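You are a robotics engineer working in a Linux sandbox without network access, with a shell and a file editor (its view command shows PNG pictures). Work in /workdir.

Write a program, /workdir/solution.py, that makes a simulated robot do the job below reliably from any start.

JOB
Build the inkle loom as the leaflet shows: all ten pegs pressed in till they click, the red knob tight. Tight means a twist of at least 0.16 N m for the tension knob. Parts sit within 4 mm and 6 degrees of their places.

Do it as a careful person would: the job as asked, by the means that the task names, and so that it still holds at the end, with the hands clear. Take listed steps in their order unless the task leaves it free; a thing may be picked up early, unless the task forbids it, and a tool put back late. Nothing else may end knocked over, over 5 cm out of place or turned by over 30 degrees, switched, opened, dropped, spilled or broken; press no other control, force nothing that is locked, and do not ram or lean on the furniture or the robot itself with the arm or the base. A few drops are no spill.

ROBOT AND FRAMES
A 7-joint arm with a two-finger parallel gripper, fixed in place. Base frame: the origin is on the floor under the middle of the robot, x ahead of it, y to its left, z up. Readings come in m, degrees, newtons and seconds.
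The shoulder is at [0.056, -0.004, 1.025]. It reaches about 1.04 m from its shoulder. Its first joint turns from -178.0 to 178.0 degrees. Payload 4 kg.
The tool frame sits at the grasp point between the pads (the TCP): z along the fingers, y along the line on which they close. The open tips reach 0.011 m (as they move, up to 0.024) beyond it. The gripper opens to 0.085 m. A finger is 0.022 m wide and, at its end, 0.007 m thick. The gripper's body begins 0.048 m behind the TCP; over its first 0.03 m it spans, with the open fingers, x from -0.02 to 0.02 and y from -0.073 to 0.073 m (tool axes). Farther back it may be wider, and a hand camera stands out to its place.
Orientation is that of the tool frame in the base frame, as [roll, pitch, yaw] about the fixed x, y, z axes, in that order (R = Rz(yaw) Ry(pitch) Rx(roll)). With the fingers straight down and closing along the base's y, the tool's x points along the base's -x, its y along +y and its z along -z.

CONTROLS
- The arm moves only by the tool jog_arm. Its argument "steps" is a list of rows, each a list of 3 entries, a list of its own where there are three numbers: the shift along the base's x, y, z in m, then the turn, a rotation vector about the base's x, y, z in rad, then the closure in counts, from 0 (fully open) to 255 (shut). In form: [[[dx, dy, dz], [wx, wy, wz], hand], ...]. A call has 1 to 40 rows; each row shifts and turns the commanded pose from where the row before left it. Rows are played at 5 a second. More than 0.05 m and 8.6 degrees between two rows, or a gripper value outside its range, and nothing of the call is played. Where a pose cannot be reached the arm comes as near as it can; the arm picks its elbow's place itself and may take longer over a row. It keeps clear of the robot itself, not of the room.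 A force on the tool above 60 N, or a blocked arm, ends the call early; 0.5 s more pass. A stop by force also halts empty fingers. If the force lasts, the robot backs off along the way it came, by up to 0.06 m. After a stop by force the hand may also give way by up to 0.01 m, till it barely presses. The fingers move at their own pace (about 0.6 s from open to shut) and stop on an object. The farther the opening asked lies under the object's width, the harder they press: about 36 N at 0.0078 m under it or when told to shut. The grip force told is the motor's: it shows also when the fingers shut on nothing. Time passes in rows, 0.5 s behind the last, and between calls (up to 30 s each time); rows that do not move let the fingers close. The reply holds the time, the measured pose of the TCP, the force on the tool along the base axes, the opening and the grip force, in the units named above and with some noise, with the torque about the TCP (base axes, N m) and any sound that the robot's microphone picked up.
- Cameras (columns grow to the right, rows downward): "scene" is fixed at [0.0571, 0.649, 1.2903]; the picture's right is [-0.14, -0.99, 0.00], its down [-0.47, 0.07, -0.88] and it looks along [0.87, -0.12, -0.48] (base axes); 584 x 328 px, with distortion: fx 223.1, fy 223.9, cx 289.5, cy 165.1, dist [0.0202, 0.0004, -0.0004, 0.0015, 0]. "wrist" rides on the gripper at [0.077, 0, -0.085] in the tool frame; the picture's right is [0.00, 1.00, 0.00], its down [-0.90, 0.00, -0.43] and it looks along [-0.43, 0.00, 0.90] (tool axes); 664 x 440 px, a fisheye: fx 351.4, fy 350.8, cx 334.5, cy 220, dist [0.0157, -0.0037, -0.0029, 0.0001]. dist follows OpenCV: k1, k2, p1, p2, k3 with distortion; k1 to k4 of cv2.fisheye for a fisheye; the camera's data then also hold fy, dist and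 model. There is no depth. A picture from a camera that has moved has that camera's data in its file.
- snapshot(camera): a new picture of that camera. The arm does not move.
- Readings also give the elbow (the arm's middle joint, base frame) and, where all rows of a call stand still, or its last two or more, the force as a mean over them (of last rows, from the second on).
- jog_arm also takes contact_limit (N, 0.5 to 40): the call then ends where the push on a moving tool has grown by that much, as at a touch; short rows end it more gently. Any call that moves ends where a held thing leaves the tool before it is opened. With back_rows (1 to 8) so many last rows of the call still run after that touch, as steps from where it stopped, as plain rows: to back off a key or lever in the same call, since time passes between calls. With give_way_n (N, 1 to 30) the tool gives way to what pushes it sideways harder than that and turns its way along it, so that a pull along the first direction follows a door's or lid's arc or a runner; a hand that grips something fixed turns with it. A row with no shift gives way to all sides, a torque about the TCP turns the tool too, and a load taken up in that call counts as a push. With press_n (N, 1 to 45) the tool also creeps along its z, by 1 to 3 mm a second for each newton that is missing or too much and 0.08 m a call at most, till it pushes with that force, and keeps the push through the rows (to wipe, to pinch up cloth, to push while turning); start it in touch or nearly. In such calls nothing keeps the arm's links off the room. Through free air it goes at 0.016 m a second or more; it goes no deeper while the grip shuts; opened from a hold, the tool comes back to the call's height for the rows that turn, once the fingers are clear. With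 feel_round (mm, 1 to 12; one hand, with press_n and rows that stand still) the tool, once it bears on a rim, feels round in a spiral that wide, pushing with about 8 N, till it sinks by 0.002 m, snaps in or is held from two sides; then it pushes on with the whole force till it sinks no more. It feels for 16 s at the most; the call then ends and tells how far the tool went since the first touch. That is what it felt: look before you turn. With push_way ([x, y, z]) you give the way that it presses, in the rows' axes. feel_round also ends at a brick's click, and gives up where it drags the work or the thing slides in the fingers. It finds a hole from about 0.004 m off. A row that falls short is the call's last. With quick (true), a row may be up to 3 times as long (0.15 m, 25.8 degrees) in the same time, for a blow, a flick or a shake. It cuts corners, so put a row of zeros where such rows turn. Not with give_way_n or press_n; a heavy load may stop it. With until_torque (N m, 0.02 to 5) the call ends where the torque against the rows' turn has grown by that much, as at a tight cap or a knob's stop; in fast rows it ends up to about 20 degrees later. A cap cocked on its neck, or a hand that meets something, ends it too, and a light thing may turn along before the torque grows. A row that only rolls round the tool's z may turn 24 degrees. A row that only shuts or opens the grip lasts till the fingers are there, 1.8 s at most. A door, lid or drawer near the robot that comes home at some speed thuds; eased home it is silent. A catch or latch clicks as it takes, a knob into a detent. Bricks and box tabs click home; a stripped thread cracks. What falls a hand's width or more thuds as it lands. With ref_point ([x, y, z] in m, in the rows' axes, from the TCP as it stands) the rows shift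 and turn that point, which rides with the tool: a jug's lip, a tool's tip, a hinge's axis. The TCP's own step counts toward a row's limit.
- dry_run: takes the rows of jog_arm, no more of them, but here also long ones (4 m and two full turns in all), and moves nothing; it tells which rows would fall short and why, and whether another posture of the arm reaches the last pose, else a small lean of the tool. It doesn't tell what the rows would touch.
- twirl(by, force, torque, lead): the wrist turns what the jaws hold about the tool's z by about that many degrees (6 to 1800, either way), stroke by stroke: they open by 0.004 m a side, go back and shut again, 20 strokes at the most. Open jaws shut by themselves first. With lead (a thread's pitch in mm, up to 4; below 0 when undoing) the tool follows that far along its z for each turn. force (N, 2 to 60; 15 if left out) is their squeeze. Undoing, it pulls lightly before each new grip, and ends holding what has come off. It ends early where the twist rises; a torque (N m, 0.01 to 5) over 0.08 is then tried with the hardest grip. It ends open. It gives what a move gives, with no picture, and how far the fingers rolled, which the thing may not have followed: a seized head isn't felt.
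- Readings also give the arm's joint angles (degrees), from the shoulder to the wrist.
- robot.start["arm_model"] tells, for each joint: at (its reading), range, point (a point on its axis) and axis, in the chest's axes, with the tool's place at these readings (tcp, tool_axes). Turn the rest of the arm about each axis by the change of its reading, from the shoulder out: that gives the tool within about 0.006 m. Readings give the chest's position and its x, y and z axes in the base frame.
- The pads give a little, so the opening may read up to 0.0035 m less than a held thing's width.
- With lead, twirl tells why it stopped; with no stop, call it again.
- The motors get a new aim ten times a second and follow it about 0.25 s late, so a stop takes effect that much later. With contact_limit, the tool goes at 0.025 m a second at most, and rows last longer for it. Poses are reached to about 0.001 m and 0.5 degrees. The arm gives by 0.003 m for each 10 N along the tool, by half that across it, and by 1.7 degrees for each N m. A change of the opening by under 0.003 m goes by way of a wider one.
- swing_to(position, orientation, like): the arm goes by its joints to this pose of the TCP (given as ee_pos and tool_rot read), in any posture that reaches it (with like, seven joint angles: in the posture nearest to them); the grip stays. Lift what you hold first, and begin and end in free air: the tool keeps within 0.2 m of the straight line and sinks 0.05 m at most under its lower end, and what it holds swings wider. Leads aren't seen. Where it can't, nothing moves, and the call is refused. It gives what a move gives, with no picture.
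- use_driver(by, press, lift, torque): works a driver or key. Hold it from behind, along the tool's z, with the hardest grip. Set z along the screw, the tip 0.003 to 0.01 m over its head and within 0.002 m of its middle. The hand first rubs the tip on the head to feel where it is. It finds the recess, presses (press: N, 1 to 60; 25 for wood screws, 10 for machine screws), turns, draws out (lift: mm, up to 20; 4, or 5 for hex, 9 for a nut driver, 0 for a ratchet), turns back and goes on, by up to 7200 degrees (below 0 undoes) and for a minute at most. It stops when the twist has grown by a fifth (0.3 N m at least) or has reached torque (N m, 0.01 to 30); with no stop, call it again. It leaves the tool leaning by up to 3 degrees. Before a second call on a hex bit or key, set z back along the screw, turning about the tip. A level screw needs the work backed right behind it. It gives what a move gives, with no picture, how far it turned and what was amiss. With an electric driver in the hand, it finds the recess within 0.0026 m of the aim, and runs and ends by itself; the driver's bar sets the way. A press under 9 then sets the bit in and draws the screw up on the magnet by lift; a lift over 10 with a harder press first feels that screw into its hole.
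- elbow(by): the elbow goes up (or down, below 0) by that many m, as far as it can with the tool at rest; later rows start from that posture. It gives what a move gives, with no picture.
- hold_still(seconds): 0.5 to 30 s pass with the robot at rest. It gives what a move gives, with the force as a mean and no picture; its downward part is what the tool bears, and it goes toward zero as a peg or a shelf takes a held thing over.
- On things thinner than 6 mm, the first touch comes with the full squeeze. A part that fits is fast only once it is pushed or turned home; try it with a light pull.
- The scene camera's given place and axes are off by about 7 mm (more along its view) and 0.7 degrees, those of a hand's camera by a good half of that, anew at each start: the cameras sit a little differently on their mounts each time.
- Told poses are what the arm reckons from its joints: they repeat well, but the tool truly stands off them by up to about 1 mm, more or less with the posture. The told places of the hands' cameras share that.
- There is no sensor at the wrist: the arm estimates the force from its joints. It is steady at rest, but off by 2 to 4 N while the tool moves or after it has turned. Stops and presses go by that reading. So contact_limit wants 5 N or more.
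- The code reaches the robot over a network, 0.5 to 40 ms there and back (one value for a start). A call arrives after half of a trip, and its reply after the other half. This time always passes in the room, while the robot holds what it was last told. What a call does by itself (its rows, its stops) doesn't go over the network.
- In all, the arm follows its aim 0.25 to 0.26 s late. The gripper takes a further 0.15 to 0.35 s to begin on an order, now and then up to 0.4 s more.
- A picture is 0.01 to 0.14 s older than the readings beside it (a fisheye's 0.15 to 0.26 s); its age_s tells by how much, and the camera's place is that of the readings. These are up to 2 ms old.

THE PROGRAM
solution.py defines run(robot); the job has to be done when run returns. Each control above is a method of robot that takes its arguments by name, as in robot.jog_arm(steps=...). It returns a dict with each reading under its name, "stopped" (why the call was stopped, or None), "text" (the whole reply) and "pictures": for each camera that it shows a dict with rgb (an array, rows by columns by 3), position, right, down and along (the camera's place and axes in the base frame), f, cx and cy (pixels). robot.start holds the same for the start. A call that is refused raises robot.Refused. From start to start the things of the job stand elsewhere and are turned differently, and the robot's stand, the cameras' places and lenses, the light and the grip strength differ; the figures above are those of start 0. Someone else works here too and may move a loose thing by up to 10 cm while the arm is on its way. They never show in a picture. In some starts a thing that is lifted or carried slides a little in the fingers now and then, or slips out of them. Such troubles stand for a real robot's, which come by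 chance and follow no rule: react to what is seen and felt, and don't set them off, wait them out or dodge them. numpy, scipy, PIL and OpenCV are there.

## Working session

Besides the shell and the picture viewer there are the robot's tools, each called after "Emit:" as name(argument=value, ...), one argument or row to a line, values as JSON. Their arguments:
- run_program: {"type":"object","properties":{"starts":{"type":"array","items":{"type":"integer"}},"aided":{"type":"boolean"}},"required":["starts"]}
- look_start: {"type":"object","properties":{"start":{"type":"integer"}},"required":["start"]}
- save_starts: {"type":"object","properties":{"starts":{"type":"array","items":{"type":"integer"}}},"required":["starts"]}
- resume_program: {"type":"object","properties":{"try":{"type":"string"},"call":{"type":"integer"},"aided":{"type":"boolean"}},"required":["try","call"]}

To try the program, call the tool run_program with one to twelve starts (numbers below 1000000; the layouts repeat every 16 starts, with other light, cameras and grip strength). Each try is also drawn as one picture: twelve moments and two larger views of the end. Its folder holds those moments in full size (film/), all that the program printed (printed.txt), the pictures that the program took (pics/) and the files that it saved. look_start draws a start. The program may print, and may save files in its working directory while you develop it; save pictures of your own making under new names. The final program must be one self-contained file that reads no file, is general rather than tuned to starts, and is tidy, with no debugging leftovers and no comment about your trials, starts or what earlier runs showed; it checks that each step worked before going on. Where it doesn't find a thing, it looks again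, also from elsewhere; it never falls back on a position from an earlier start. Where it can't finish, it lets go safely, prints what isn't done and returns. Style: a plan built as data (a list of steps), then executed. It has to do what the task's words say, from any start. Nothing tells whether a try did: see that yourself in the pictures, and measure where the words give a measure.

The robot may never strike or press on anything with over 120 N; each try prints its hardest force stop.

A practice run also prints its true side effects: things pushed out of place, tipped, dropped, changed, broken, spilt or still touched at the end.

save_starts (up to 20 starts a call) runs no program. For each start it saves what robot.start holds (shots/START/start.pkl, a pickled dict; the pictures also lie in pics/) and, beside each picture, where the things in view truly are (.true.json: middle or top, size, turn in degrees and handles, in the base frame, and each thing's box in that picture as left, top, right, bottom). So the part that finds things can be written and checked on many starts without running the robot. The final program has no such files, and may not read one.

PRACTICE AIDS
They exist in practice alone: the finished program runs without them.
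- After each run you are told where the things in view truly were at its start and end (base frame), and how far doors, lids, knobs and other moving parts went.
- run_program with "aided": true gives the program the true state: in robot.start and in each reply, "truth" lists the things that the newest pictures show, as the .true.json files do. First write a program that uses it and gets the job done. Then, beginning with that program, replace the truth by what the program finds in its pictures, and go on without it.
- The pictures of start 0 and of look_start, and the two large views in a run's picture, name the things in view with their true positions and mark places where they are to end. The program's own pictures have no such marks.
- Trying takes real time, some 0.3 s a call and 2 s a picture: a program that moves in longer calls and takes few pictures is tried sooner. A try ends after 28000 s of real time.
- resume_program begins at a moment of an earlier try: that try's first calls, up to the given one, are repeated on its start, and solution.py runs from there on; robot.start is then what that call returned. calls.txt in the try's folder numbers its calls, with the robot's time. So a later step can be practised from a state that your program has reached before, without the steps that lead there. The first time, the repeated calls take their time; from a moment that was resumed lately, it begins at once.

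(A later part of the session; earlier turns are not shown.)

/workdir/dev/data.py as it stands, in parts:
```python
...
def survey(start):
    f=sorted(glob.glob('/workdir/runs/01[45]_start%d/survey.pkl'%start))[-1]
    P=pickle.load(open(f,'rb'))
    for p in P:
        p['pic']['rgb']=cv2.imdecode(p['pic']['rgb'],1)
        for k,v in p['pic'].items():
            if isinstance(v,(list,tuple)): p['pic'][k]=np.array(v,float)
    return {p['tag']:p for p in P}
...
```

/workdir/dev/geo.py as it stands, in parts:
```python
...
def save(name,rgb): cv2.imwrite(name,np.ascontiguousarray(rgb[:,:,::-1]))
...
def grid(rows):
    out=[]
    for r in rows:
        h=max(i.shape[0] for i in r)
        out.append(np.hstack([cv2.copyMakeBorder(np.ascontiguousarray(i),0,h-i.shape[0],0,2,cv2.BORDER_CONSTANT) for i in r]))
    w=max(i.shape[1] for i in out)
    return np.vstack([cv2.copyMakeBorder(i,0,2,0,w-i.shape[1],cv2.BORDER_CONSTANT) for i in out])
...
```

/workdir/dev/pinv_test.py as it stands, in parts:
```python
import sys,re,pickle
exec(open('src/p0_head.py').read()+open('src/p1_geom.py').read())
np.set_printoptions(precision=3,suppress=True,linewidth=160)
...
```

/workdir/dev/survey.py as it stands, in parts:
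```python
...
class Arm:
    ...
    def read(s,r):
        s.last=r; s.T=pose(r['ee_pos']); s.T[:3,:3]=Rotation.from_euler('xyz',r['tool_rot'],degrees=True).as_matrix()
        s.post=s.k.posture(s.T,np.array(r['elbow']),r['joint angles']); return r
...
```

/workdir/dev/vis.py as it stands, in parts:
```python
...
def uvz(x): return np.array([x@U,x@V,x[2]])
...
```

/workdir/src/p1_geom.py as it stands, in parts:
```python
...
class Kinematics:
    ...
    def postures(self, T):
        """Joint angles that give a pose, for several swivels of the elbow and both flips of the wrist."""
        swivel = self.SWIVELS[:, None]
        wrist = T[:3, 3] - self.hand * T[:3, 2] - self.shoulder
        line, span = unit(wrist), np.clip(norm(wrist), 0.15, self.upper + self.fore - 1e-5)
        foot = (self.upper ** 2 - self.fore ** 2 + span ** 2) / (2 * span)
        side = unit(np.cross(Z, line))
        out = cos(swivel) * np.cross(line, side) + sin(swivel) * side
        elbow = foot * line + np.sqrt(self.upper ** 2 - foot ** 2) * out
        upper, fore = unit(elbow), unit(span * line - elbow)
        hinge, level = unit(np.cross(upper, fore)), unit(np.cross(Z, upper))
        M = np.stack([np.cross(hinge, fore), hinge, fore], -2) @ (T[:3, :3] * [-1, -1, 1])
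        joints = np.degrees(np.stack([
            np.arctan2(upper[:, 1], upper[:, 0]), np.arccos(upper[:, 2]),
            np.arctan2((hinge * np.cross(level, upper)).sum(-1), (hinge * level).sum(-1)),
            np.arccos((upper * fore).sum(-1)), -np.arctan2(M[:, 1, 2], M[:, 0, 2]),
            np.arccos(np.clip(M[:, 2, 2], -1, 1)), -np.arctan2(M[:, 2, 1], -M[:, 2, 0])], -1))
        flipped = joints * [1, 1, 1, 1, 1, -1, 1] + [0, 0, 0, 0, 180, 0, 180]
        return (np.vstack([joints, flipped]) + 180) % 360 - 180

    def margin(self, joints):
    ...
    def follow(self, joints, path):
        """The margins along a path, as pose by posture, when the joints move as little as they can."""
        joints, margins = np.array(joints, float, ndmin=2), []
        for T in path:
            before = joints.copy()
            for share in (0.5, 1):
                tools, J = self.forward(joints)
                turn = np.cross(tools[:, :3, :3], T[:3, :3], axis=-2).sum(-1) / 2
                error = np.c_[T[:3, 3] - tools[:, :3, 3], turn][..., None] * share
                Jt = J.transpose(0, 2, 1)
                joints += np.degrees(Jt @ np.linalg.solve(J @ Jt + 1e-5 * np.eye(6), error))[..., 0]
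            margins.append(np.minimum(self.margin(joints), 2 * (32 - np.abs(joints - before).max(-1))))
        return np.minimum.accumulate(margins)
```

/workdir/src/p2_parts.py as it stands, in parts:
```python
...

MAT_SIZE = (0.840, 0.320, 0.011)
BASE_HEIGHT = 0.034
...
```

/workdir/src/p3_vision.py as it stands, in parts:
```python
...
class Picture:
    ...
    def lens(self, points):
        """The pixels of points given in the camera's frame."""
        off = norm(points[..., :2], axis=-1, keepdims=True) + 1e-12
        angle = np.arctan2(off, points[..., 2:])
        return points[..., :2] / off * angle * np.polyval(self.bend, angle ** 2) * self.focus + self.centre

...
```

```bash
cd /workdir && cat dev/mech_head.py dev/mech_post.py dev/survey.py dev/data.py dev/vis.py dev/geo.py; cat tmp/a.py
```

```text
import numpy as np, cv2, pickle
from scipy.spatial.transform import Rotation as Rot
np.set_printoptions(precision=4,suppress=True,linewidth=160)
U=np.array([1,-1,0])/2**.5; V=np.array([1,1,0])/2**.5; Z=np.array([0,0,1.])
def W(u,v,z): return u*U+v*V+z*Z
def uvz(X): X=np.asarray(X); return np.array([X@U,X@V,X[2]])
def unit(a): a=np.asarray(a,float); return a/(np.linalg.norm(a,axis=-1,keepdims=True)+1e-12)
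def pose(p,R=np.eye(3)): T=np.eye(4); T[:3,:3]=R; T[:3,3]=p; return T
def tool(p,z,x):
    z=unit(z); x=unit(x-z*(x@z)); return pose(p,np.array([x,np.cross(z,x),z]).T)
def sh(T,d): T=T.copy(); T[:3,3]+=d; return T
def counts(w): return int(np.clip(round(255*(1-w/0.0853)),0,255))
class Kin:
    def __init__(s,start):
        m=start['arm_model']; pts=np.array(m['point'])+start['chest position']
        s.S=np.array([pts[0,0],pts[0,1],pts[1,2]])
        s.L1=np.linalg.norm(pts[3]-s.S); s.L2=np.linalg.norm(pts[5]-pts[3]); s.L3=np.linalg.norm(np.array(m['tcp'])+start['chest position']-pts[5])
        s.lim=np.array(m['range'],float)
    def solve(s,T,psi):
        T=np.asarray(T).reshape(-1,1,4,4); psi=np.radians(psi)[None,:,None]
        R=T[...,:3,:3]; d=T[...,:3,3]-s.L3*R[...,2]-s.S
        D=np.linalg.norm(d,axis=-1,keepdims=True); n=d/D
        Dc=np.clip(D,0.15,s.L1+s.L2-1e-5)
        a=(s.L1**2-s.L2**2+Dc**2)/(2*Dc); h=np.sqrt(s.L1**2-a*a)
        side=unit(np.cross(Z,n)); up=np.cross(n,side)
        E=a*n+h*(np.cos(psi)*up+np.sin(psi)*side)
        e1=E/s.L1; e2=unit(Dc*n-E); y=unit(np.cross(e1,e2))
        q1=np.arctan2(e1[...,1],e1[...,0]); q2=np.arccos(e1[...,2])
        y1=np.stack([-np.sin(q1),np.cos(q1),0*q1],-1); x1=np.cross(y1,e1)
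        q3=np.arctan2((y*x1).sum(-1),(y*y1).sum(-1)); q4=np.arccos((e1*e2).sum(-1))
        M=np.stack([np.cross(y,e2),y,e2],-2)@(R*[-1,-1,1])
        q5=-np.arctan2(M[...,1,2],M[...,0,2]); q6=np.arccos(np.clip(M[...,2,2],-1,1)); q7=-np.arctan2(M[...,2,1],-M[...,2,0])
        return np.degrees(np.stack([q1,q2,q3,q4,q5,q6,q7],-1)),E+s.S
    def swivel(s,T,elbow):
        n=unit(T[:3,3]-s.L3*T[:3,2]-s.S); side=unit(np.cross(Z,n)); e=np.asarray(elbow)-s.S
        return np.degrees(np.arctan2(e@side,e@np.cross(n,side)))
class Arm:
    def __init__(s,robot):
        s.r=robot; s.hand=0; s.read(robot.start)
        if s.last['gripper_force']>10: s.hand=255
        s.k=Kin(robot.start if 'arm_model' in robot.start else pickle.load(open('/workdir/shots/13/start.pkl','rb')))
    def read(s,r,tag=None):
        s.last=r; s.T=pose(r['ee_pos'],Rot.from_euler('xyz',r['tool_rot'],degrees=True).as_matrix())
        if tag:
            extra=[l for l in r['text'].split('\n') if l.split(':')[0] not in('time','ee_pos','tool_rot','force','ft_torque','grip_width','gripper_force','joint angles','elbow','chest position','chest axes',"joints allow a turn about the tool's z of")]
            print(tag,'t',r['time'],'p',uvz(r['ee_pos']),'F',uvz(r['force']).round(1),'w',r['grip_width'],r['gripper_force'],'psi',round(s.k.swivel(s.T,r['elbow'])),'q7',r['joint angles'][6],r['stopped'],extra)
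        return r
    def go(s,*Ts,hand=None,step=0.04,astep=8,tag=None,still=0,**kw):
        if hand is not None: s.hand=hand
        rows=[]; A=s.T
        for T in Ts:
            d=T[:3,3]-A[:3,3]; w=Rot.from_matrix(T[:3,:3]@A[:3,:3].T).as_rotvec()
            n=int(max(1,np.ceil(np.linalg.norm(d)/step),np.ceil(np.degrees(np.linalg.norm(w))/astep)))
            rows+=[[(d/n).tolist(),(w/n).tolist(),s.hand]]*n; A=T
        rows+=[[[0,0,0],[0,0,0],s.hand]]*still
        for i in range(0,len(rows),40):
            r=s.read(s.r.jog_arm(steps=rows[i:i+40],**kw),tag)
            if r['stopped']: break
        if 'out of reach' in r['text']: print('SHORT',r['text'])
        return r
    def grip(s,h,tag=None):
        s.hand=h; return s.read(s.r.jog_arm(steps=[[[0,0,0],[0,0,0],h]]),tag)
    def still(s,n,tag=None,**kw): return s.read(s.r.jog_arm(steps=[[[0,0,0],[0,0,0],s.hand]]*n,**kw),tag)
    def swing(s,T,psi,tag=None):
        q,_=s.k.solve(T,np.array([float(psi)]))
        return s.read(s.r.swing_to(position=T[:3,3].tolist(),orientation=Rot.from_matrix(T[:3,:3]).as_euler('xyz',degrees=True).tolist(),like=q[0,0].tolist()),tag)
    def snap(s,names=()):
        r=s.r.snapshot(camera='wrist')
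        for t in r.get('truth',[]):
            if t['name'] in names: print('   truth',t['name'],uvz(t['centre']),t['yaw'],t['tilt'],t['foot_top_z'],t['size'])
        return r
B=np.array([0.2997,0.6449]); TOP=0.785; MAT=0.751
def brief(A,tag,names,z=None):
    r=A.last; f=uvz(r.get('mean force',r['force'])).round(1)
    tr=[(t['name'][:5],(uvz(t['centre'])*1000).round(1).tolist(),t['yaw'],t['tilt']) for t in r.get('truth',[]) if t['name'] in names or (z and t['name']=='warp peg' and abs(t['centre'][2]-z)<0.012)]
    print(tag,(uvz(r['ee_pos'])*1000).round(1),f,r.get('heard',''),'STOP' if r['stopped'] else '',tr)
def rz(a): return Rot.from_rotvec(Z*np.radians(a)).as_matrix()
def about(T,point,rv):
    R=Rot.from_rotvec(rv).as_matrix(); return pose(point+R@(T[:3,3]-point),R@T[:3,:3])
def post(A,name,c,L,mu,su):
    Pn=pose(np.array(c)-V*L/2,np.array([U,V,Z]).T)
    if name=='tall post': G=tool(Pn[:3,3]+V*0.04+Z*0.0185,unit(-Z+V*0.6),V)
    else: G=tool(np.array(c)-V*0.02+Z*0.0165,unit(-Z+V*0.25),V)
    A.swing(sh(G,Z*0.1-V*0.05-U*0.05),0)
    A.go(sh(G,Z*0.06),hand=counts(0.06)); A.go(sh(G,Z*0.03),G,step=0.02); A.grip(255,'grip')
    hold=np.linalg.inv(Pn)@A.T
    A.go(sh(G,Z*0.07),step=0.02)
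    S=pose(W(B[0]+su,B[1]-0.06,0.7585),np.array([-U,-V,Z]).T)
    mid=pose(W(B[0]+0.16,B[1]-0.13,0.85),rz(90)@np.array([U,V,Z]).T)
    A.go(mid@hold,sh(S,Z*0.07)@hold,tag='turn'); A.go(sh(S,Z*0.01)@hold,step=0.02); A.go(sh(S,-Z*0.001)@hold,step=0.003)
    A.grip(counts(0.06)); A.go(sh(A.T,Z*0.06)); r=A.snap([name])
    t=[t for t in r['truth'] if t['name']==name][0]; a=np.radians(t['yaw']); ey=np.array([-np.sin(a),np.cos(a),0])
    S=pose(np.array(t['centre'])*[1,1,0]+Z*0.7585-ey*L/2,np.array([np.cross(ey,Z),ey,Z]).T)
    hold=tool(np.array([0,min(L-0.03,0.105),-0.0075+0.0015])+np.array([0,1,1])*0.022/2**.5+np.array([0,-1,1])*0.011/2**.5,np.array([0,-1,-1.]),np.array([0,-1,1.]))
    G=S@hold
    A.swing(sh(G,Z*0.1),0,'swing'); A.go(sh(G,Z*0.03),G,step=0.02); A.grip(255,'grip'); hold=np.linalg.inv(S)@A.T
    A.go(sh(G,Z*0.16),step=0.03)
    M=pose(W(B[0]+mu,B[1]+0.0207,TOP),np.array([U,Z,-V]).T)
    up=sh(M,Z*0.06-V*0.05)@hold
    half=tool(up[:3,3]+Z*0.03,G[:3,2],U)
    A.go(half,up,tag='roll')
    A.go(sh(M,Z*0.04)@hold,sh(M,Z*0.004)@hold,step=0.02,tag='near'); A.snap([name])
    A.still(5,'feel',press_n=12,feel_round=3,push_way=[0,0,-1])
    A.grip(counts(0.06)); A.go(sh(A.T,-A.T[:3,2]*0.1)); A.snap([name,'loom base'])
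def truth(A,name): return [t for t in A.last['truth'] if t['name']==name][0]
def fetch(A,k,name,zz,first=False,row=0):
    t=np.radians(15); zt=V*np.sin(t)-Z*np.cos(t)
    c=W(B[0]-0.222-0.042*k,B[1]-0.140+0.13*row,0.763)
    tip=c+V*0.0405
    G=tool(c-V*0.007-zt*0.016,zt,-V)
    A.snap(); p=truth(A,name)
    if first: A.swing(sh(G,Z*0.2),50)
    A.go(sh(G,Z*0.08),hand=counts(0.026))
    A.go(sh(G,Z*0.02),G,step=0.02); r=A.grip(255); hold=pose(-tip)@A.T
    assert r['grip_width']<0.017
    A.go(sh(G,Z*0.06),step=0.02)
    Rp=rz(p['yaw']+45); n=Rp@V
    H=np.array(p['centre'])*[1,1,0]-n*0.0075+Z*(0.759+zz)
    P=pose(H,Rp)@hold
    A.go(sh(P,-n*0.11),sh(P,-n*0.02)); A.go(sh(P,-n*0.004),step=0.01); A.go(sh(P,-n*0.002)); A.snap()
    return P,H,n
import pickle
import sys; sys.stdout=open('log.txt','w',buffering=1)
CAM=pose((0.077,0,-0.085)); CAM[:3,:3]=Rotation.from_matrix(np.array([[0,1,0],[-0.9027,0,-0.4302],[-0.4302,0,0.9027]]).T).as_matrix()
U=np.array([1,-1,0])/2**.5; V=np.array([1,1,0])/2**.5
class Arm:
    def __init__(s,robot):
        s.r=robot; s.k=Kinematics(robot.start); s.read(robot.start); s.pics=[]
    def read(s,r):
        s.last=r; s.T=pose(r['ee_pos']); s.T[:3,:3]=Rotation.from_euler('xyz',r['tool_rot'],degrees=True).as_matrix()
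        s.post=s.k.posture(s.T,np.array(r['elbow']),r['joint angles']); return r
    def play(s,path):
        rows=[[(B[:3,3]-A[:3,3]).tolist(),np.radians(turn_between(A,B)).tolist(),0] for A,B in zip([s.T]+path,path)]
        p0=s.post
        for i in range(0,len(rows),40): r=s.read(s.r.jog_arm(steps=rows[i:i+40]))
        q=s.k.joints(path,[p0])[-1,0]
        print('t',r['time'],'n',len(rows),'err',((s.T[:3,3]-path[-1][:3,3])*1000).round(1),norm(turn_between(s.T,path[-1])).round(2),'psi',round(p0[0]),round(s.post[0]),'q',np.round(r['joint angles']),'pred',q.round(),r['stopped'],'out of reach' in r['text'])
    def snap(s,tag):
        r=s.r.snapshot(camera='wrist'); p=dict(r['pictures']['wrist']); p['rgb']=cv2.imencode('.png',p['rgb'])[1]
        s.pics.append(dict(tag=tag,pic=p,T=s.T,truth=r.get('truth'),width=s.last['grip_width'])); return r
    def look(s,at,dist,lean,right,tag,first=False):
        best=None
        for dv in (0,10,20,30,40,50):
            out=unit((at-s.k.shoulder)*[1,1,0])
            z=unit(-Z+lean+out*np.tan(np.radians(dv)))
            for roll in (0,-20,20,-40,40):
                T=frame(at-z*dist,z,pose(turn=Z*roll)[:3,:3]@right)@inv(CAM)
                for laps in (0,1,-1):
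                    path=between(s.T,T,laps=laps)
                    m=s.k.margin([T],[(30,0)])[0] if first else s.k.margin([s.T]+path,[s.post])[0]
                    c=dv+abs(roll)*0.3+max(0,15-m)*3+len(path)*0.05
                    if best is None or c<best[0]: best=(c,T,path,m)
        c,T,path,m=best
        if first:
            s.read(s.r.swing_to(position=T[:3,3].tolist(),orientation=Rotation.from_matrix(T[:3,:3]).as_euler('xyz',degrees=True).tolist(),like=s.k.joints([T],[(30,0)])[0,0].tolist())); print('swing',s.last['time'],s.post)
        else:
            print(tag,'m',round(m),end=' '); s.play(path)
        s.snap(tag)
def run(robot):
    A=Arm(robot); things={}
    def note():
        for t in A.last.get('truth',[])+(A.pics[-1]['truth'] if A.pics else []): things[t['name']]=t
    note()
    pegs=[t['centre'] for t in robot.start['truth'] if t['name']=='brass washer']
    b=np.array(things['loom base']['centre']) if 'loom base' in things else np.array(pegs[0])+0.15*V if pegs else np.array([0.65,0.25,0.75])
    b[2]=0.751
    A.look(b-0.08*V,0.36,0*Z,U,'mid',True); note()
    b=np.array(things['brass washer']['centre'])-0.01*U+0.15*V; b[2]=0.751
    A.look(b-0.08*V-0.27*U,0.34,0*Z,U,'left'); note()
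    t=b+Z*0.034
    A.look(t,0.22,0.35*U,V,'cal0'); A.look(t,0.22,0.5*V,U,'cal1'); A.look(t,0.22,-0.35*U,-V,'cal2'); A.look(t,0.22,-0.15*V,U,'cal3')
    A.look(b-0.08*V+0.30*U,0.34,0*Z,U,'right'); note()
    for name in ('tall post','medium post','short post','tension knob','brass washer','tension block'):
        if name not in things: print('missing',name); continue
        c=np.array(things[name]['centre']); d=0.25 if 'post' in name else 0.2
        side=np.cross(Z,unit((c-A.k.shoulder)*[1,1,0]))
        A.look(c,d,0.3*side,-side,name+' 0'); A.look(c,d,-0.3*side,-side,name+' 1'); note()
    A.look(b-0.29*U-0.075*V,0.22,0.2*V,U,'pegs')
    pickle.dump(A.pics,open('survey.pkl','wb'))
import pickle,glob,cv2,numpy as np,sys
sys.path.insert(0,'/workdir/dev')
def survey(start):
    f=sorted(glob.glob('/workdir/runs/01[45]_start%d/survey.pkl'%start))[-1]
    P=pickle.load(open(f,'rb'))
    for p in P:
        p['pic']['rgb']=cv2.imdecode(p['pic']['rgb'],1)
        for k,v in p['pic'].items():
            if isinstance(v,(list,tuple)): p['pic'][k]=np.array(v,float)
    return {p['tag']:p for p in P}
STARTS=[0,4,7,8,10,12,14]
U=np.array([1,-1,0])/2**.5; V=np.array([1,1,0])/2**.5
def truth(S):
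    out={}
    for p in S.values():
        for t in p['truth']: out[t['name'] if t['name']!='warp peg' else 'peg %.2f %.2f'%tuple(t['centre'][:2])]=t
    return out
def basepos(S):
    b=np.array(truth(S)['brass washer']['centre'])-0.01*U+0.15*V; b[2]=0.751; return b
import sys; sys.path.insert(0,'/workdir/dev')
from data import *
import geo
for f in ('p0_head','p1_geom','p2_parts','p3_vision'): exec(open('/workdir/src/%s.py'%f).read())
np.set_printoptions(precision=2,suppress=True,linewidth=200)
def pics(S,cam): return {k:Picture(q['pic'],q['T'],q['width'],cam) for k,q in S.items()}
def overlay(p,items,k=2,crop=None,reach=1):
    im=cv2.resize(p.rgb.clip(0,255).astype(np.uint8),None,fx=k,fy=k,interpolation=cv2.INTER_CUBIC)
    e=cv2.resize(p.free,None,fx=k,fy=k,interpolation=cv2.INTER_NEAREST); im[cv2.Canny((e*255).astype(np.uint8),50,100)>0]=(0,120,255)
    allp=[]
    for shape,T in items:
        pts,n,px,w=p.match(shape,T,reach); pr=p.project(carry(T,pts)); allp.append(pr)
        for a,b,ww in zip(pr,px,w):
            ok=np.linalg.norm(a-b)<1.2 and ww>0.1
            cv2.circle(im,tuple(np.round(((a+0.5)*k-0.5)*8).astype(int)),7,(0,255,255) if ok else (255,0,255),-1,cv2.LINE_AA,3)
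    if crop:
        P=np.vstack(allp); c=(P.min(0)+P.max(0))/2*k if len(P) else np.array([332,220])*k
        im=cv2.getRectSubPix(im,crop,tuple(map(float,c)))
    return im
def uvz(x): return np.array([x@U,x@V,x[2]])
def yaw(T): return np.degrees(np.arctan2(T[1,0],T[0,0]))
import numpy as np, cv2, json, pickle
from scipy.spatial.transform import Rotation as Rot

def load_pic(path):
    d=json.load(open(path.replace('.png','.json')))
    d={k:(np.array(v,float) if isinstance(v,list) else v) for k,v in d.items()}
    d['rgb']=cv2.imread(path)[:,:,::-1].copy()
    return d

def axes(p):
    M=np.array([p['right'],p['down'],p['along']],float)
    U,_,Vt=np.linalg.svd(M)
    return U@Vt

def project(p,X):
    X=np.asarray(X,float)
    c=(X-p['position'])@axes(p).T
    k=p['dist']
    if p['model']=='fisheye':
        r=np.hypot(c[...,0],c[...,1])+1e-12
        th=np.arctan2(r,c[...,2]); t2=th*th
        d=th*(1+t2*(k[0]+t2*(k[1]+t2*(k[2]+t2*k[3]))))
        x=c[...,0]*d/r; y=c[...,1]*d/r
    else:
        a=c[...,0]/c[...,2]; b=c[...,1]/c[...,2]; r2=a*a+b*b
        g=1+r2*(k[0]+r2*(k[1]+r2*k[4]))
        x=a*g+2*k[2]*a*b+k[3]*(r2+2*a*a); y=b*g+k[2]*(r2+2*b*b)+2*k[3]*a*b
    return np.stack([p['f']*x+p['cx'],p['fy']*y+p['cy']],-1)

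def ray(p,uv):
    uv=np.asarray(uv,float)
    x=(uv[...,0]-p['cx'])/p['f']; y=(uv[...,1]-p['cy'])/p['fy']; k=p['dist']
    if p['model']=='fisheye':
        d=np.hypot(x,y)+1e-12; th=d.copy()
        for _ in range(8):
            t2=th*th; th=d/(1+t2*(k[0]+t2*(k[1]+t2*(k[2]+t2*k[3]))))
        c=np.stack([np.sin(th)*x/d,np.sin(th)*y/d,np.cos(th)],-1)
    else:
        a,b=x.copy(),y.copy()
        for _ in range(10):
            r2=a*a+b*b; g=1+r2*(k[0]+r2*(k[1]+r2*k[4]))
            a=(x-2*k[2]*a*b-k[3]*(r2+2*a*a))/g; b=(y-k[2]*(r2+2*b*b)-2*k[3]*a*b)/g
        c=np.stack([a,b,np.ones_like(a)],-1); c/=np.linalg.norm(c,axis=-1,keepdims=True)
    return c@axes(p)

def on_z(p,uv,z):
    r=ray(p,uv); t=(z-p['position'][2])/r[...,2]
    return p['position']+r*t[...,None]

def ortho(p,o,ex,ey,w,h,res):
    i,j=np.meshgrid(np.arange(w),np.arange(h))
    X=np.asarray(o)+i[...,None]*res*np.asarray(ex)+j[...,None]*res*np.asarray(ey)
    uv=project(p,X).astype(np.float32)
    return cv2.remap(p['rgb'],uv[...,0],uv[...,1],cv2.INTER_CUBIC)

def triang(ps,uvs):
    A=np.zeros((3,3));b=np.zeros(3)
    for p,uv in zip(ps,uvs):
        r=ray(p,uv);M=np.eye(3)-np.outer(r,r);A+=M;b+=M@p['position']
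    return np.linalg.solve(A,b)
U=np.array([1,-1,0])/2**.5; V=np.array([1,1,0])/2**.5; Z=np.array([0,0,1.])
def uvz(X):
    X=np.asarray(X); return np.stack([X@U,X@V,X[...,2]],-1)
def save(name,rgb): cv2.imwrite(name,np.ascontiguousarray(rgb[:,:,::-1]))
def W(u,v,z): return u*U+v*V+z*Z
def top(p,u0,u1,v0,v1,z,res=0.0002,grid=0.01):
    im=ortho(p,W(u0,v1,z),U,-V,int(round((u1-u0)/res)),int(round((v1-v0)/res)),res).copy()
    if grid:
        for k in range(int(np.ceil(u0/grid)),int(u1/grid)+1):
            x=int(round((k*grid-u0)/res)); cv2.line(im,(x,0),(x,8),(255,255,0),1)
            if k%2==0: cv2.putText(im,'%d'%round(k*grid*1000),(x-12,22),0,0.4,(255,255,0),1)
        for k in range(int(np.ceil(v0/grid)),int(v1/grid)+1):
            y=int(round((v1-k*grid)/res)); cv2.line(im,(0,y),(8,y),(255,255,0),1)
            if k%2==0: cv2.putText(im,'%d'%round(k*grid*1000),(10,y+4),0,0.4,(255,255,0),1)
    return im
def grid(rows):
    out=[]
    for r in rows:
        h=max(i.shape[0] for i in r)
        out.append(np.hstack([cv2.copyMakeBorder(np.ascontiguousarray(i),0,h-i.shape[0],0,2,cv2.BORDER_CONSTANT) for i in r]))
    w=max(i.shape[1] for i in out)
    return np.vstack([cv2.copyMakeBorder(i,0,2,0,w-i.shape[1],cv2.BORDER_CONSTANT) for i in out])
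def zoom(p,x,y,w=160,h=110,k=3.5):
    M=np.array([[k,0,k*(w/2-x)],[0,k,k*(h/2-y)]],float)
    return cv2.warpAffine(p['rgb'],M,(int(w*k),int(h*k)),flags=cv2.INTER_CUBIC)
exec(open('dev/vis.py').read())
for s in STARTS:
    S=survey(s); cam=Camera(); P=pics(S,cam); b=basepos(S)
    f=fit(SHAPES['base'],pose(b+Z*0.034,Z*-45),[P[k] for k in ('mid','cal0','cal1','cal2','cal3')],(0.02,0.02,0.02,0.01,0.01,3),(14,8,4,2,1,1),calibrate=True)
    o=[]
    for tag,a,d in (('left',(-0.47,0.05),(1,0)),('pegs',(-0.47,-0.07),(1,0)),('right',(0.47,0.08),(-1,0)),('right',(0.47,-0.15),(-1,0)),('cal3',(0.0,0.13),(0,-1)),('left',(-0.3,0.14),(0,-1)),('left',(-0.3,-0.23),(0,1)),('mid',(0.04,-0.23),(0,1))):
        t=np.arange(0,0.08,0.0005); X_=carry(f.pose,np.c_[a[0]+t*d[0],a[1]+t*d[1],t*0-0.034]); g=resample(P[tag].colour('mat'),P[tag].project(X_)[None])[0]
        i=np.argmax(g>0.5); o.append((a[0]+t[i]*d[0] if d[0] else a[1]+t[i]*d[1])*1000)
    print(s,np.array(o))
```

```bash
cd /workdir && ls runs runs/* | head -150; python3 -c "
import json
d=json.load(open('shots/10/pics/000_scene.true.json')) if False else None
"; ls shots/10 shots/10/pics
```

```text
runs:
002_start1
003_start1
004_start1
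005_start1
006_start13
007_start13
008_start13
009_start13
010_start13
011_start13
012_start0
012_start10
012_start14
012_start4
013_start0
013_start10
013_start14
013_start4
014_start10
015_start0
015_start12
015_start14
015_start4
015_start7
015_start8

runs/002_start1:
pics

runs/003_start1:
calls.txt
film
film.png
pics
printed.txt
solution.py

runs/004_start1:
calls.txt
film
film.png
pics
printed.txt
solution.py

runs/005_start1:
calls.txt
film
film.png
pics
printed.txt
solution.py

runs/006_start13:
calls.txt
film
film.png
pics
printed.txt
solution.py

runs/007_start13:
calls.txt
film
film.png
pics
printed.txt
solution.py

runs/008_start13:
calls.txt
film
film.png
pics
printed.txt
solution.py

runs/009_start13:
calls.txt
film
film.png
pics
printed.txt
solution.py

runs/010_start13:
calls.txt
film
film.png
pics
printed.txt
solution.py

runs/011_start13:
calls.txt
film
film.png
pics
printed.txt
solution.py

runs/012_start0:
calls.txt
film
film.png
pics
printed.txt
solution.py

runs/012_start10:
calls.txt
film
film.png
pics
printed.txt
solution.py

runs/012_start14:
calls.txt
film
film.png
pics
printed.txt
solution.py

runs/012_start4:
calls.txt
film
film.png
pics
printed.txt
solution.py

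runs/013_start0:
calls.txt
film
film.png
log.txt
pics
printed.txt
solution.py

runs/013_start10:
calls.txt
film
film.png
log.txt
pics
printed.txt
shots/10:
pics
start.pkl

shots/10/pics:
000_scene.json
000_scene.png
000_scene.true.json
000_wrist.json
000_wrist.png
000_wrist.true.json
```

View /workdir/start0/pics/000_scene.png

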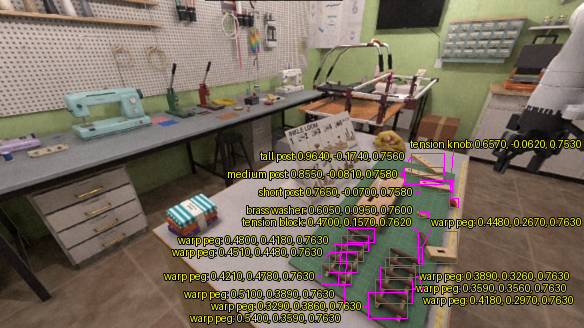

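```bash
cd /workdir && sed -i 's/MAT_SIZE = (0.840, 0.320, 0.011)/MAT_SIZE = (0.860, 0.330, 0.011)/' src/p2_parts.py && cat > tmp/a.py <<'E'
exec(open('dev/vis.py').read())
S=survey(10)
ims=[S[k]['pic']['rgb'] for k in ('left','mid','right','pegs','cal1','tension knob 0')]
geo.save('tmp/m.png',geo.grid([ims[:3],ims[3:]]))
import json
for s in range(16):
    d=json.load(open('shots/%d/pics/000_scene.true.json'%s))['things']
    st=pickle.load(open('shots/%d/start.pkl'%s,'rb'))
    w=[t for t in d if t['name']=='brass washer']
    b=np.array(w[0]['centre'])-0.01*U+0.15*V if w else np.zeros(3)
    print(s,'base',uvz(b)[:2].round(3),'ee',np.round(st['ee_pos'],2),[(t['name'].split()[0][:4]+t['name'].split()[1][0],(uvz(np.array(t['centre'])-b*[1,1,0])*1000).round().astype(int).tolist(),round(t['yaw']+45),round(t['tilt'])) for t in d if t['name'] not in('warp peg','brass washer')])
E
python3 tmp/a.py
```

```text
0 base [0.35 0.65] ee [0.46 0.03 1.02] [('shorp', [240, -154, 758], 13, 0), ('tallp', [454, -86, 756], -53, 5), ('medip', [311, -98, 758], 0, 0), ('tensb', [-129, -202, 762], 121, 0), ('tensk', [158, -224, 753], -12, 46)]
1 base [0.25 0.59] ee [0.42 0.19 1.08] [('shorp', [241, -117, 758], 0, 0), ('tallp', [413, -125, 758], 22, 0), ('medip', [313, -98, 758], 0, 0), ('tensb', [-28, -226, 762], 65, 0), ('tensk', [98, -199, 759], 71, 0)]
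2 base [0.35 0.59] ee [0.35 0.3  1.11] [('shorp', [161, -211, 758], -95, 0), ('tallp', [413, -30, 758], -11, 0), ('medip', [250, -138, 758], -94, 0), ('tensb', [-84, -156, 762], 90, 0), ('tensk', [8, -210, 759], -109, 0)]
3 base [0.35 0.55] ee [ 0.46 -0.06  1.06] [('shorp', [180, -226, 756], -79, 17), ('tallp', [390, -21, 758], -9, 0), ('medip', [312, -98, 758], 0, 0), ('tensb', [-138, -168, 762], 14, 0), ('tensk', [132, -145, 759], -80, 0)]
4 base [0.3  0.65] ee [0.48 0.08 1.04] [('shorp', [231, -72, 758], 165, 0), ('tallp', [385, -58, 758], 0, 0), ('medip', [313, -98, 758], 0, 0), ('tensb', [-97, -196, 762], -15, 0), ('tensk', [-193, -236, 748], 135, 0)]
5 base [0.25 0.65] ee [0.47 0.28 1.03] [('shorp', [183, -177, 758], 159, 0), ('tallp', [433, -109, 758], 144, 7), ('medip', [311, -98, 758], 0, 0), ('tensb', [-87, -161, 762], 78, 0), ('tensk', [97, -236, 748], 37, 0)]
6 base [0.35 0.65] ee [0.46 0.29 1.03] [('shorp', [257, -103, 758], -90, 0), ('tallp', [438, -118, 758], 36, 7), ('medip', [272, 47, 758], 110, 0), ('tensb', [90, -183, 762], -5, 0), ('tensk', [160, -95, 759], 151, 0)]
7 base [0.25 0.65] ee [0.36 0.32 1.06] [('shorp', [240, -118, 758], 0, 0), ('tallp', [385, -58, 758], 0, 0), ('medip', [312, -98, 758], 0, 0), ('tensb', [-105, -165, 762], 118, 0), ('tensk', [52, -224, 754], 155, 51)]
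8 base [0.3  0.55] ee [0.32 0.33 1.01] [('shorp', [335, 45, 758], 95, 0), ('tallp', [451, -110, 756], 201, 8), ('medip', [224, -139, 758], 35, 0), ('tensb', [-105, -176, 762], 54, 0), ('tensk', [234, 1, 759], -126, 0)]
9 base [0.25 0.69] ee [0.46 0.05 1.07] [('shorp', [187, -155, 758], 224, 0), ('tallp', [385, -58, 758], 0, 0), ('medip', [313, -98, 758], 0, 0), ('tensb', [-83, -195, 762], -128, 0), ('tensk', [269, 27, 759], 73, 0)]
10 base [0.25 0.74] ee [0.18 0.33 1.1 ] [('shorp', [279, -43, 758], 150, 0), ('tallp', [484, -55, 755], -118, 4), ('medip', [79, -175, 758], 4, 0), ('tensb', [-100, -149, 762], 0, 0), ('tensk', [-187, -224, 753], 157, 43)]
11 base [0.25 0.69] ee [0.44 0.15 1.1 ] [('shorp', [197, -163, 758], -24, 0), ('tallp', [385, -58, 758], 0, 0), ('medip', [313, -98, 758], 0, 0), ('tensb', [-162, -159, 762], 185, 0), ('tensk', [121, -237, 748], -133, 0)]
12 base [0.2  0.69] ee [ 0.46 -0.    1.07] [('shorp', [184, -115, 758], -97, 0), ('tallp', [350, 18, 758], -43, 0), ('medip', [190, -222, 757], -83, 20), ('tensb', [-68, -129, 762], 164, 0), ('tensk', [224, 61, 759], 83, 0)]
13 base [0.3  0.65] ee [0.46 0.11 1.1 ] [('shorp', [240, -118, 758], 0, 0), ('tallp', [385, -58, 758], 0, 0), ('medip', [313, -98, 758], 0, 0), ('tensb', [-141, -213, 762], 72, 0), ('tensk', [166, -101, 759], 73, 0)]
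14 base [0.4  0.59] ee [ 0.47 -0.27  1.01] [('shorp', [222, -11, 758], 12, 0), ('tallp', [411, 18, 758], 1, 0), ('medip', [204, -163, 758], 96, 0), ('tensb', [-73, -126, 762], -83, 0), ('tensk', [-23, -204, 759], -116, 0)]
15 base [0.35 0.65] ee [ 0.5  -0.08  1.04] [('shorp', [63, -152, 758], -4, 0), ('tallp', [352, -74, 758], -59, 0), ('medip', [257, -207, 758], 99, 0), ('tensb', [-105, -225, 762], 34, 0), ('tensk', [-108, -138, 759], -90, 0)]
```

View /workdir/tmp/m.png

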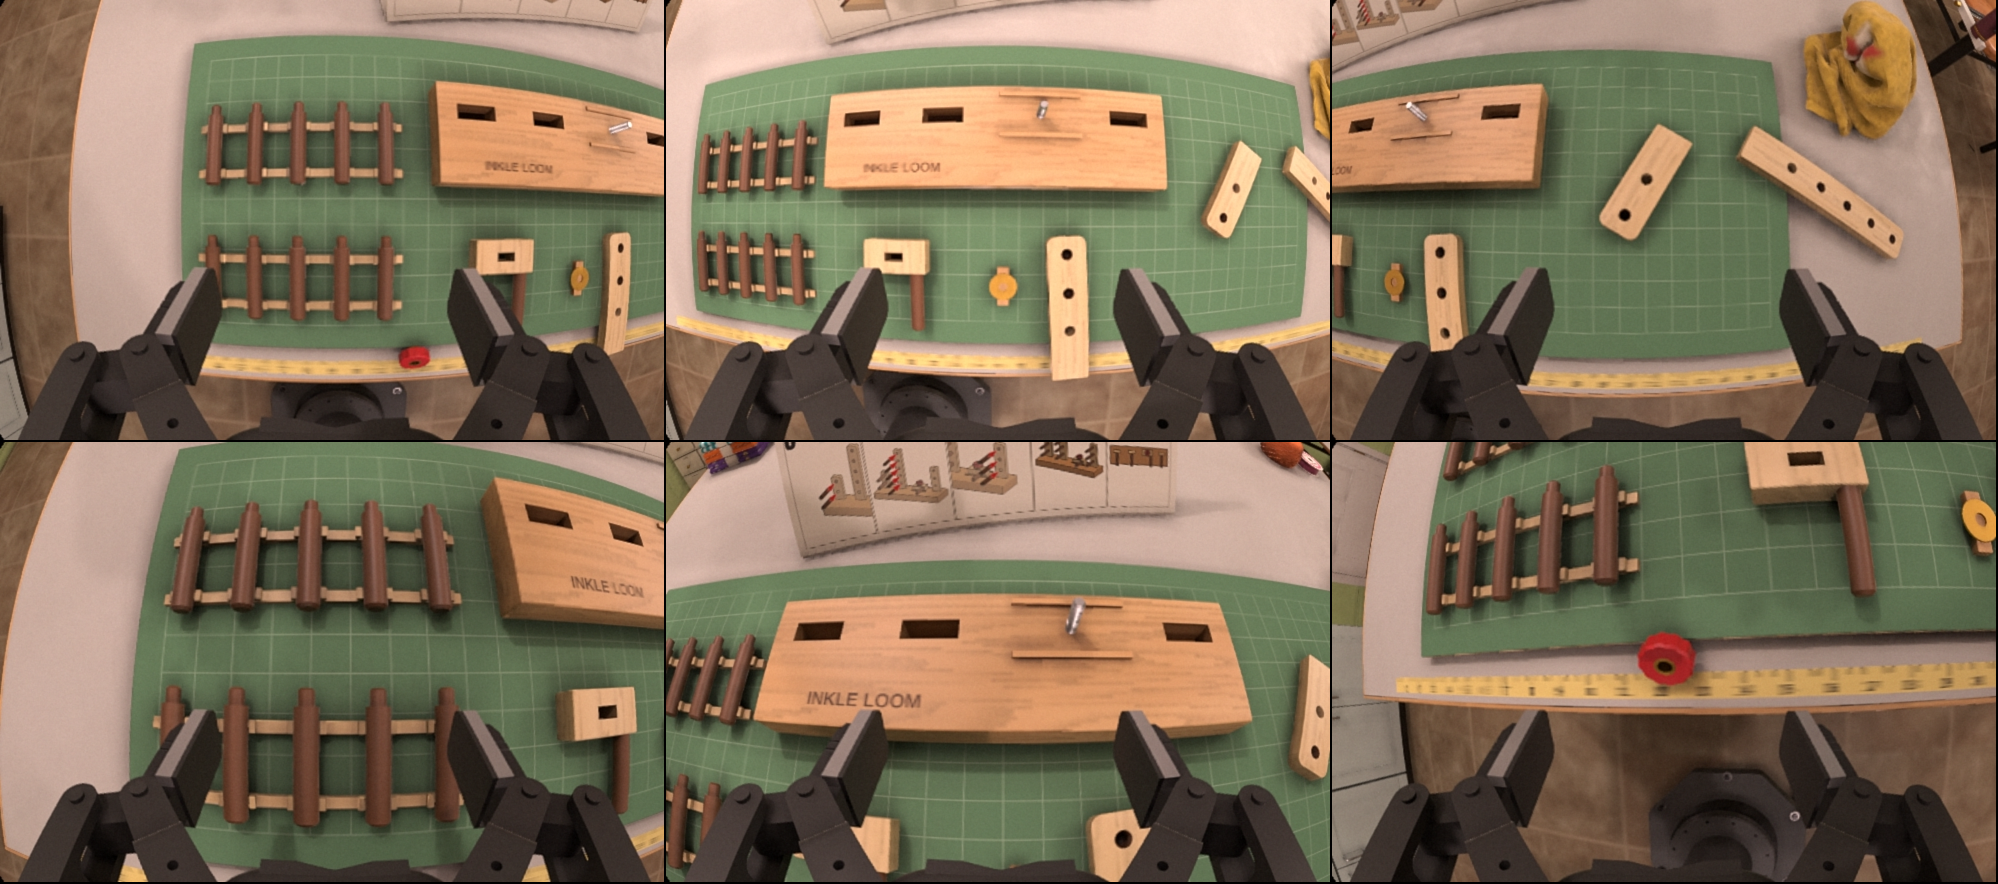

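```bash
cd /workdir && python3 - <<'E'
import re
s=open('src/p1_geom.py').read()
s=s.replace('''        return np.minimum.accumulate(margins)''','''        return np.array(margins)''')
s=s.replace('''"""Joint angles that give a pose, for several swivels of the elbow and both flips of the wrist."""''','''"""Joint angles that give a pose, for several swivels of the elbow."""''')
s=s.replace('''        joints = np.degrees(np.stack([''','''        return np.degrees(np.stack([''')
s=s.replace('''        flipped = joints * [1, 1, 1, 1, 1, -1, 1] + [0, 0, 0, 0, 180, 0, 180]
        return (np.vstack([joints, flipped]) + 180) % 360 - 180
''','')
open('src/p1_geom.py','w').write(s)
s=open('src/p3_vision.py').read()
s=s.replace("np.polyval(self.bend, angle ** 2)","np.polyval(self.bend, np.minimum(angle, 1.3) ** 2)")
open('src/p3_vision.py','w').write(s)
E
python3 - <<'E'
import pickle,numpy as np
st=pickle.load(open('/workdir/shots/10/start.pkl','rb'))
print(st.keys()); print(st['arm_model']); print({k:(v if k!='rgb' else v.shape) for k,v in st['pictures']['wrist'].items()})
E
tail -30 /workdir/runs/011_start13/printed.txt | cut -c1-260; grep -n -i "twirl" -r /workdir/runs/00[67]_start13/printed.txt | cut -c1-500 | head
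```

```text
dict_keys(['stopped', 'text', 'time', 'ee_pos', 'tool_rot', 'force', 'ft_torque', 'grip_width', 'gripper_force', 'joint angles', 'elbow', 'chest position', 'chest axes', 'pictures', 'arm_model'])
{'at': [69.36, 5.19, 0.03, 90.66, 0.04, 84.08, 110.5], 'range': [[-175.0, 175.0], [-126.0, 126.0], [-175.0, 175.0], [2.0, 145.0], [-175.0, 175.0], [-117.0, 117.0], [-175.0, 175.0]], 'point': [[0.06, 0.0, -0.1284], [0.065, -0.0019, 0.0], [0.0777, 0.0137, 0.2095], [0.0784, 0.0337, 0.419], [0.1457, 0.2299, 0.3978], [0.1827, 0.3286, 0.387], [0.1827, 0.3288, 0.2196]], 'axis': [[0.0, 0.0, 1.0], [-0.9358, 0.3525, 0.0], [-0.0319, -0.0846, -0.9959], [-0.9356, 0.3529, 0.0], [-0.3511, -0.9308, 0.1018], [-0.9357, 0.3529, -0.0007], [-0.0012, -0.001, 1.0]], 'slides': [False, False, False, False, False, False, False], 'tcp': [0.1829, 0.329, 0.0775], 'tool_axes': [[-1.0, 0.0028, -0.0012], [0.0028, 1.0, 0.001], [0.0012, 0.001, -1.0]]}
{'position': array([0.1052, 0.3294, 1.186 ]), 'right': array([0.002 , 1.    , 0.0016]), 'down': array([ 0.9028, -0.0025,  0.4301]), 'along': array([ 4.301e-01,  6.000e-04, -9.028e-01]), 'f': 351.4, 'cx': 334.5, 'cy': 220.0, 'fy': 350.8, 'dist': array([ 0.0157, -0.0037, -0.0029,  0.0001]), 'model': 'fisheye', 'age_s': 0.239, 'rgb': (440, 664, 3)}
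joint angles: [-2.5, 76.0, -23.0, 12.2, 4.2, 116.6, 142.9]
elbow: [0.4671, -0.0242, 1.1291]
out of reach, approached as far as the arm can: row 1 (row 1: joint 6 at its end (1 is at the shoulder); short by 0.011 m and 0.0 degrees)
joints allow a turn about the tool's z of: [320.0, -30.0]
chest position: [0.0001, 0.0, 1.0249]
chest axes: [[1.0, 0.0, 0.0], [0.0, 1.0, 0.0], [0.0, 0.0, 1.0]]
   truth tall post [0.3 0.5 0.8] 65.0 4 [0.751, 0.782] [0.04, 0.234, 0.015]
swing t 32.7 p [0.3 0.5 0.9] F [ 0.  -0.8 -0.2] w 0.06 0.1 psi -2 q7 -137.7 None []
grip t 36.0 p [0.3 0.5 0.8] F [ 1.3 -0.7  0.3] w 0.0404 41.0 psi -2 q7 -162.6 None ['mean force: [0.16, -1.45, -0.16]']
roll t 41.8 p [0.3 0.6 1. ] F [-0.4 -1.3  1.6] w 0.0404 40.9 psi -23 q7 -140.5 None []
near t 43.4 p [0.3 0.6 0.9] F [-1.2 -2.3 -0.2] w 0.0404 40.2 psi -24 q7 -139.0 None []
   truth tall post [0.3 0.7 0.9] -47.0 94 [0.79, 1.025] [0.04, 0.234, 0.015]
feel t 47.0 p [0.3 0.6 0.9] F [0.2 0.6 0. ] w 0.0404 40.9 psi -26 q7 -136.5 stopped in row 5: it sank and bears again, or is held from two sides; the commanded pose is now the measured one ['mean force: [-1.67, -1.57, 5.85]', 'the tool went since the first tou
   truth tall post [0.2 0.7 0.9] -45.0 90 [0.759, 0.993] [0.04, 0.234, 0.015]
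rest [249.5 604.2 911.4] [-1.3 -2.  -0.1]   [('tall ', [249.6, 665.4, 876.0], -45.0, 90), ('warp ', [249.6, 615.9, 896.0], -45.0, 90)]
0 [249.8 605.3 911.3] [-0.7 -2.2  0.7]   [('tall ', [249.6, 665.4, 876.0], -45.0, 90), ('warp ', [249.6, 617.3, 896.0], -45.0, 90)]
1 [248.9 606.6 911.3] [ 1.2 -0.9  1.4]   [('tall ', [250.3, 666.1, 876.0], -45.0, 90), ('warp ', [248.9, 618.0, 896.0], -45.0, 90)]
2 [249.2 608.  911.3] [ 0.3 -1.8  0.4]   [('tall ', [248.9, 667.5, 876.0], -45.0, 89), ('warp ', [248.9, 619.4, 896.0], -45.0, 90)]
3 [249.  609.1 911.3] [-0.4 -0.6 -0.3]   [('tall ', [251.0, 668.2, 877.0], -45.0, 88), ('warp ', [249.6, 620.1, 896.0], -45.0, 90)]
4 [249.2 609.7 911.3] [-1.3 -2.5 -0.8]   [('tall ', [251.0, 668.2, 877.0], -45.0, 88), ('warp ', [248.9, 620.8, 896.0], -45.0, 90)]
5 [249.3 610.4 911.3] [-0.1 -4.3  0. ]   [('tall ', [251.7, 668.9, 877.0], -45.0, 88), ('warp ', [249.6, 621.5, 896.0], -45.0, 90)]
6 [248.8 612.  911.5] [-0.1 -4.2  0.4]   [('tall ', [251.7, 670.3, 877.0], -45.0, 87), ('warp ', [248.9, 623.7, 896.0], -45.0, 90)]
7 [249.1 613.1 911.7] [ 0.4 -4.4 -0.2]   [('tall ', [251.0, 671.0, 877.0], -45.0, 87), ('warp ', [248.9, 625.1, 896.0], -45.0, 90)]
tw0 [249.  614.2 910.9] [-1.4 -2.  -0.5]   [('tall ', [248.9, 667.5, 876.0], -45.0, 88), ('warp ', [248.9, 625.1, 895.0], -45.0, 90)]
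tw1 [248.8 615.2 910.8] [ 0.1 -1.9 -0.8]   [('tall ', [249.6, 668.2, 876.0], -45.0, 88), ('warp ', [248.9, 626.5, 895.0], -45.0, 90)]
tw2 [249.1 616.7 910.8] [ 0.  -3.4 -1. ]   [('tall ', [248.9, 668.9, 876.0], -45.0, 88), ('warp ', [248.9, 627.9, 895.0], -45.0, 90)]
tw3 [249.2 617.6 910.8] [-1.  -2.7 -1.3]   [('tall ', [248.9, 668.9, 876.0], -45.0, 88), ('warp ', [249.6, 628.6, 895.0], -45.0, 90)]
tw4 [249.  618.6 910.8] [ 1.5 -3.9 -1.7]   [('tall ', [248.9, 670.3, 876.0], -45.0, 88), ('warp ', [248.9, 629.3, 895.0], -45.0, 90)]
tw5 [249.  620.1 910.7] [ 0.1 -3.4 -1.9]   [('tall ', [248.9, 668.9, 876.0], -45.0, 88), ('warp ', [248.9, 630.7, 895.0], -45.0, 90)]
tw6 [249.3 621.1 910.6] [ 0.4 -2.7 -0.6] snap  [('tall ', [248.9, 668.9, 876.0], -45.0, 88), ('warp ', [248.9, 632.2, 895.0], -45.0, 90)]
/workdir/runs/006_start13/printed.txt:46:twirl t 120.8 p [0.3451 0.6661 0.839 ] F [-0.8 -1.1 -1.3] w 0.046 0.1 psi 19 q7 -156.9 None ['mean force: [-1.54, -0.26, -1.15]', 'fingers rolled: 910.0', 'strokes: 6']
/workdir/runs/006_start13/printed.txt:50:twirl t 182.4 p [0.3459 0.6664 0.8384] F [-0.6 -1.5 -0.4] w 0.046 0.2 psi 18 q7 -157.8 None ['mean force: [-2.34, -1.57, -0.17]', 'fingers rolled: 720.0', 'strokes: 5']
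/workdir/runs/006_start13/printed.txt:54:twirl t 250.4 p [0.3453 0.6656 0.8371] F [-0.3 -1.4 -2.1] w 0.0467 0.1 psi -3 q7 -21.3 the twist at the wrist rose to the torque asked for ['mean force: [-1.14, -0.64, -2.04]', 'fingers rolled: 629.0', 'strokes: 6', 'stopped: the twist at the wrist rose to the torque asked for']
```

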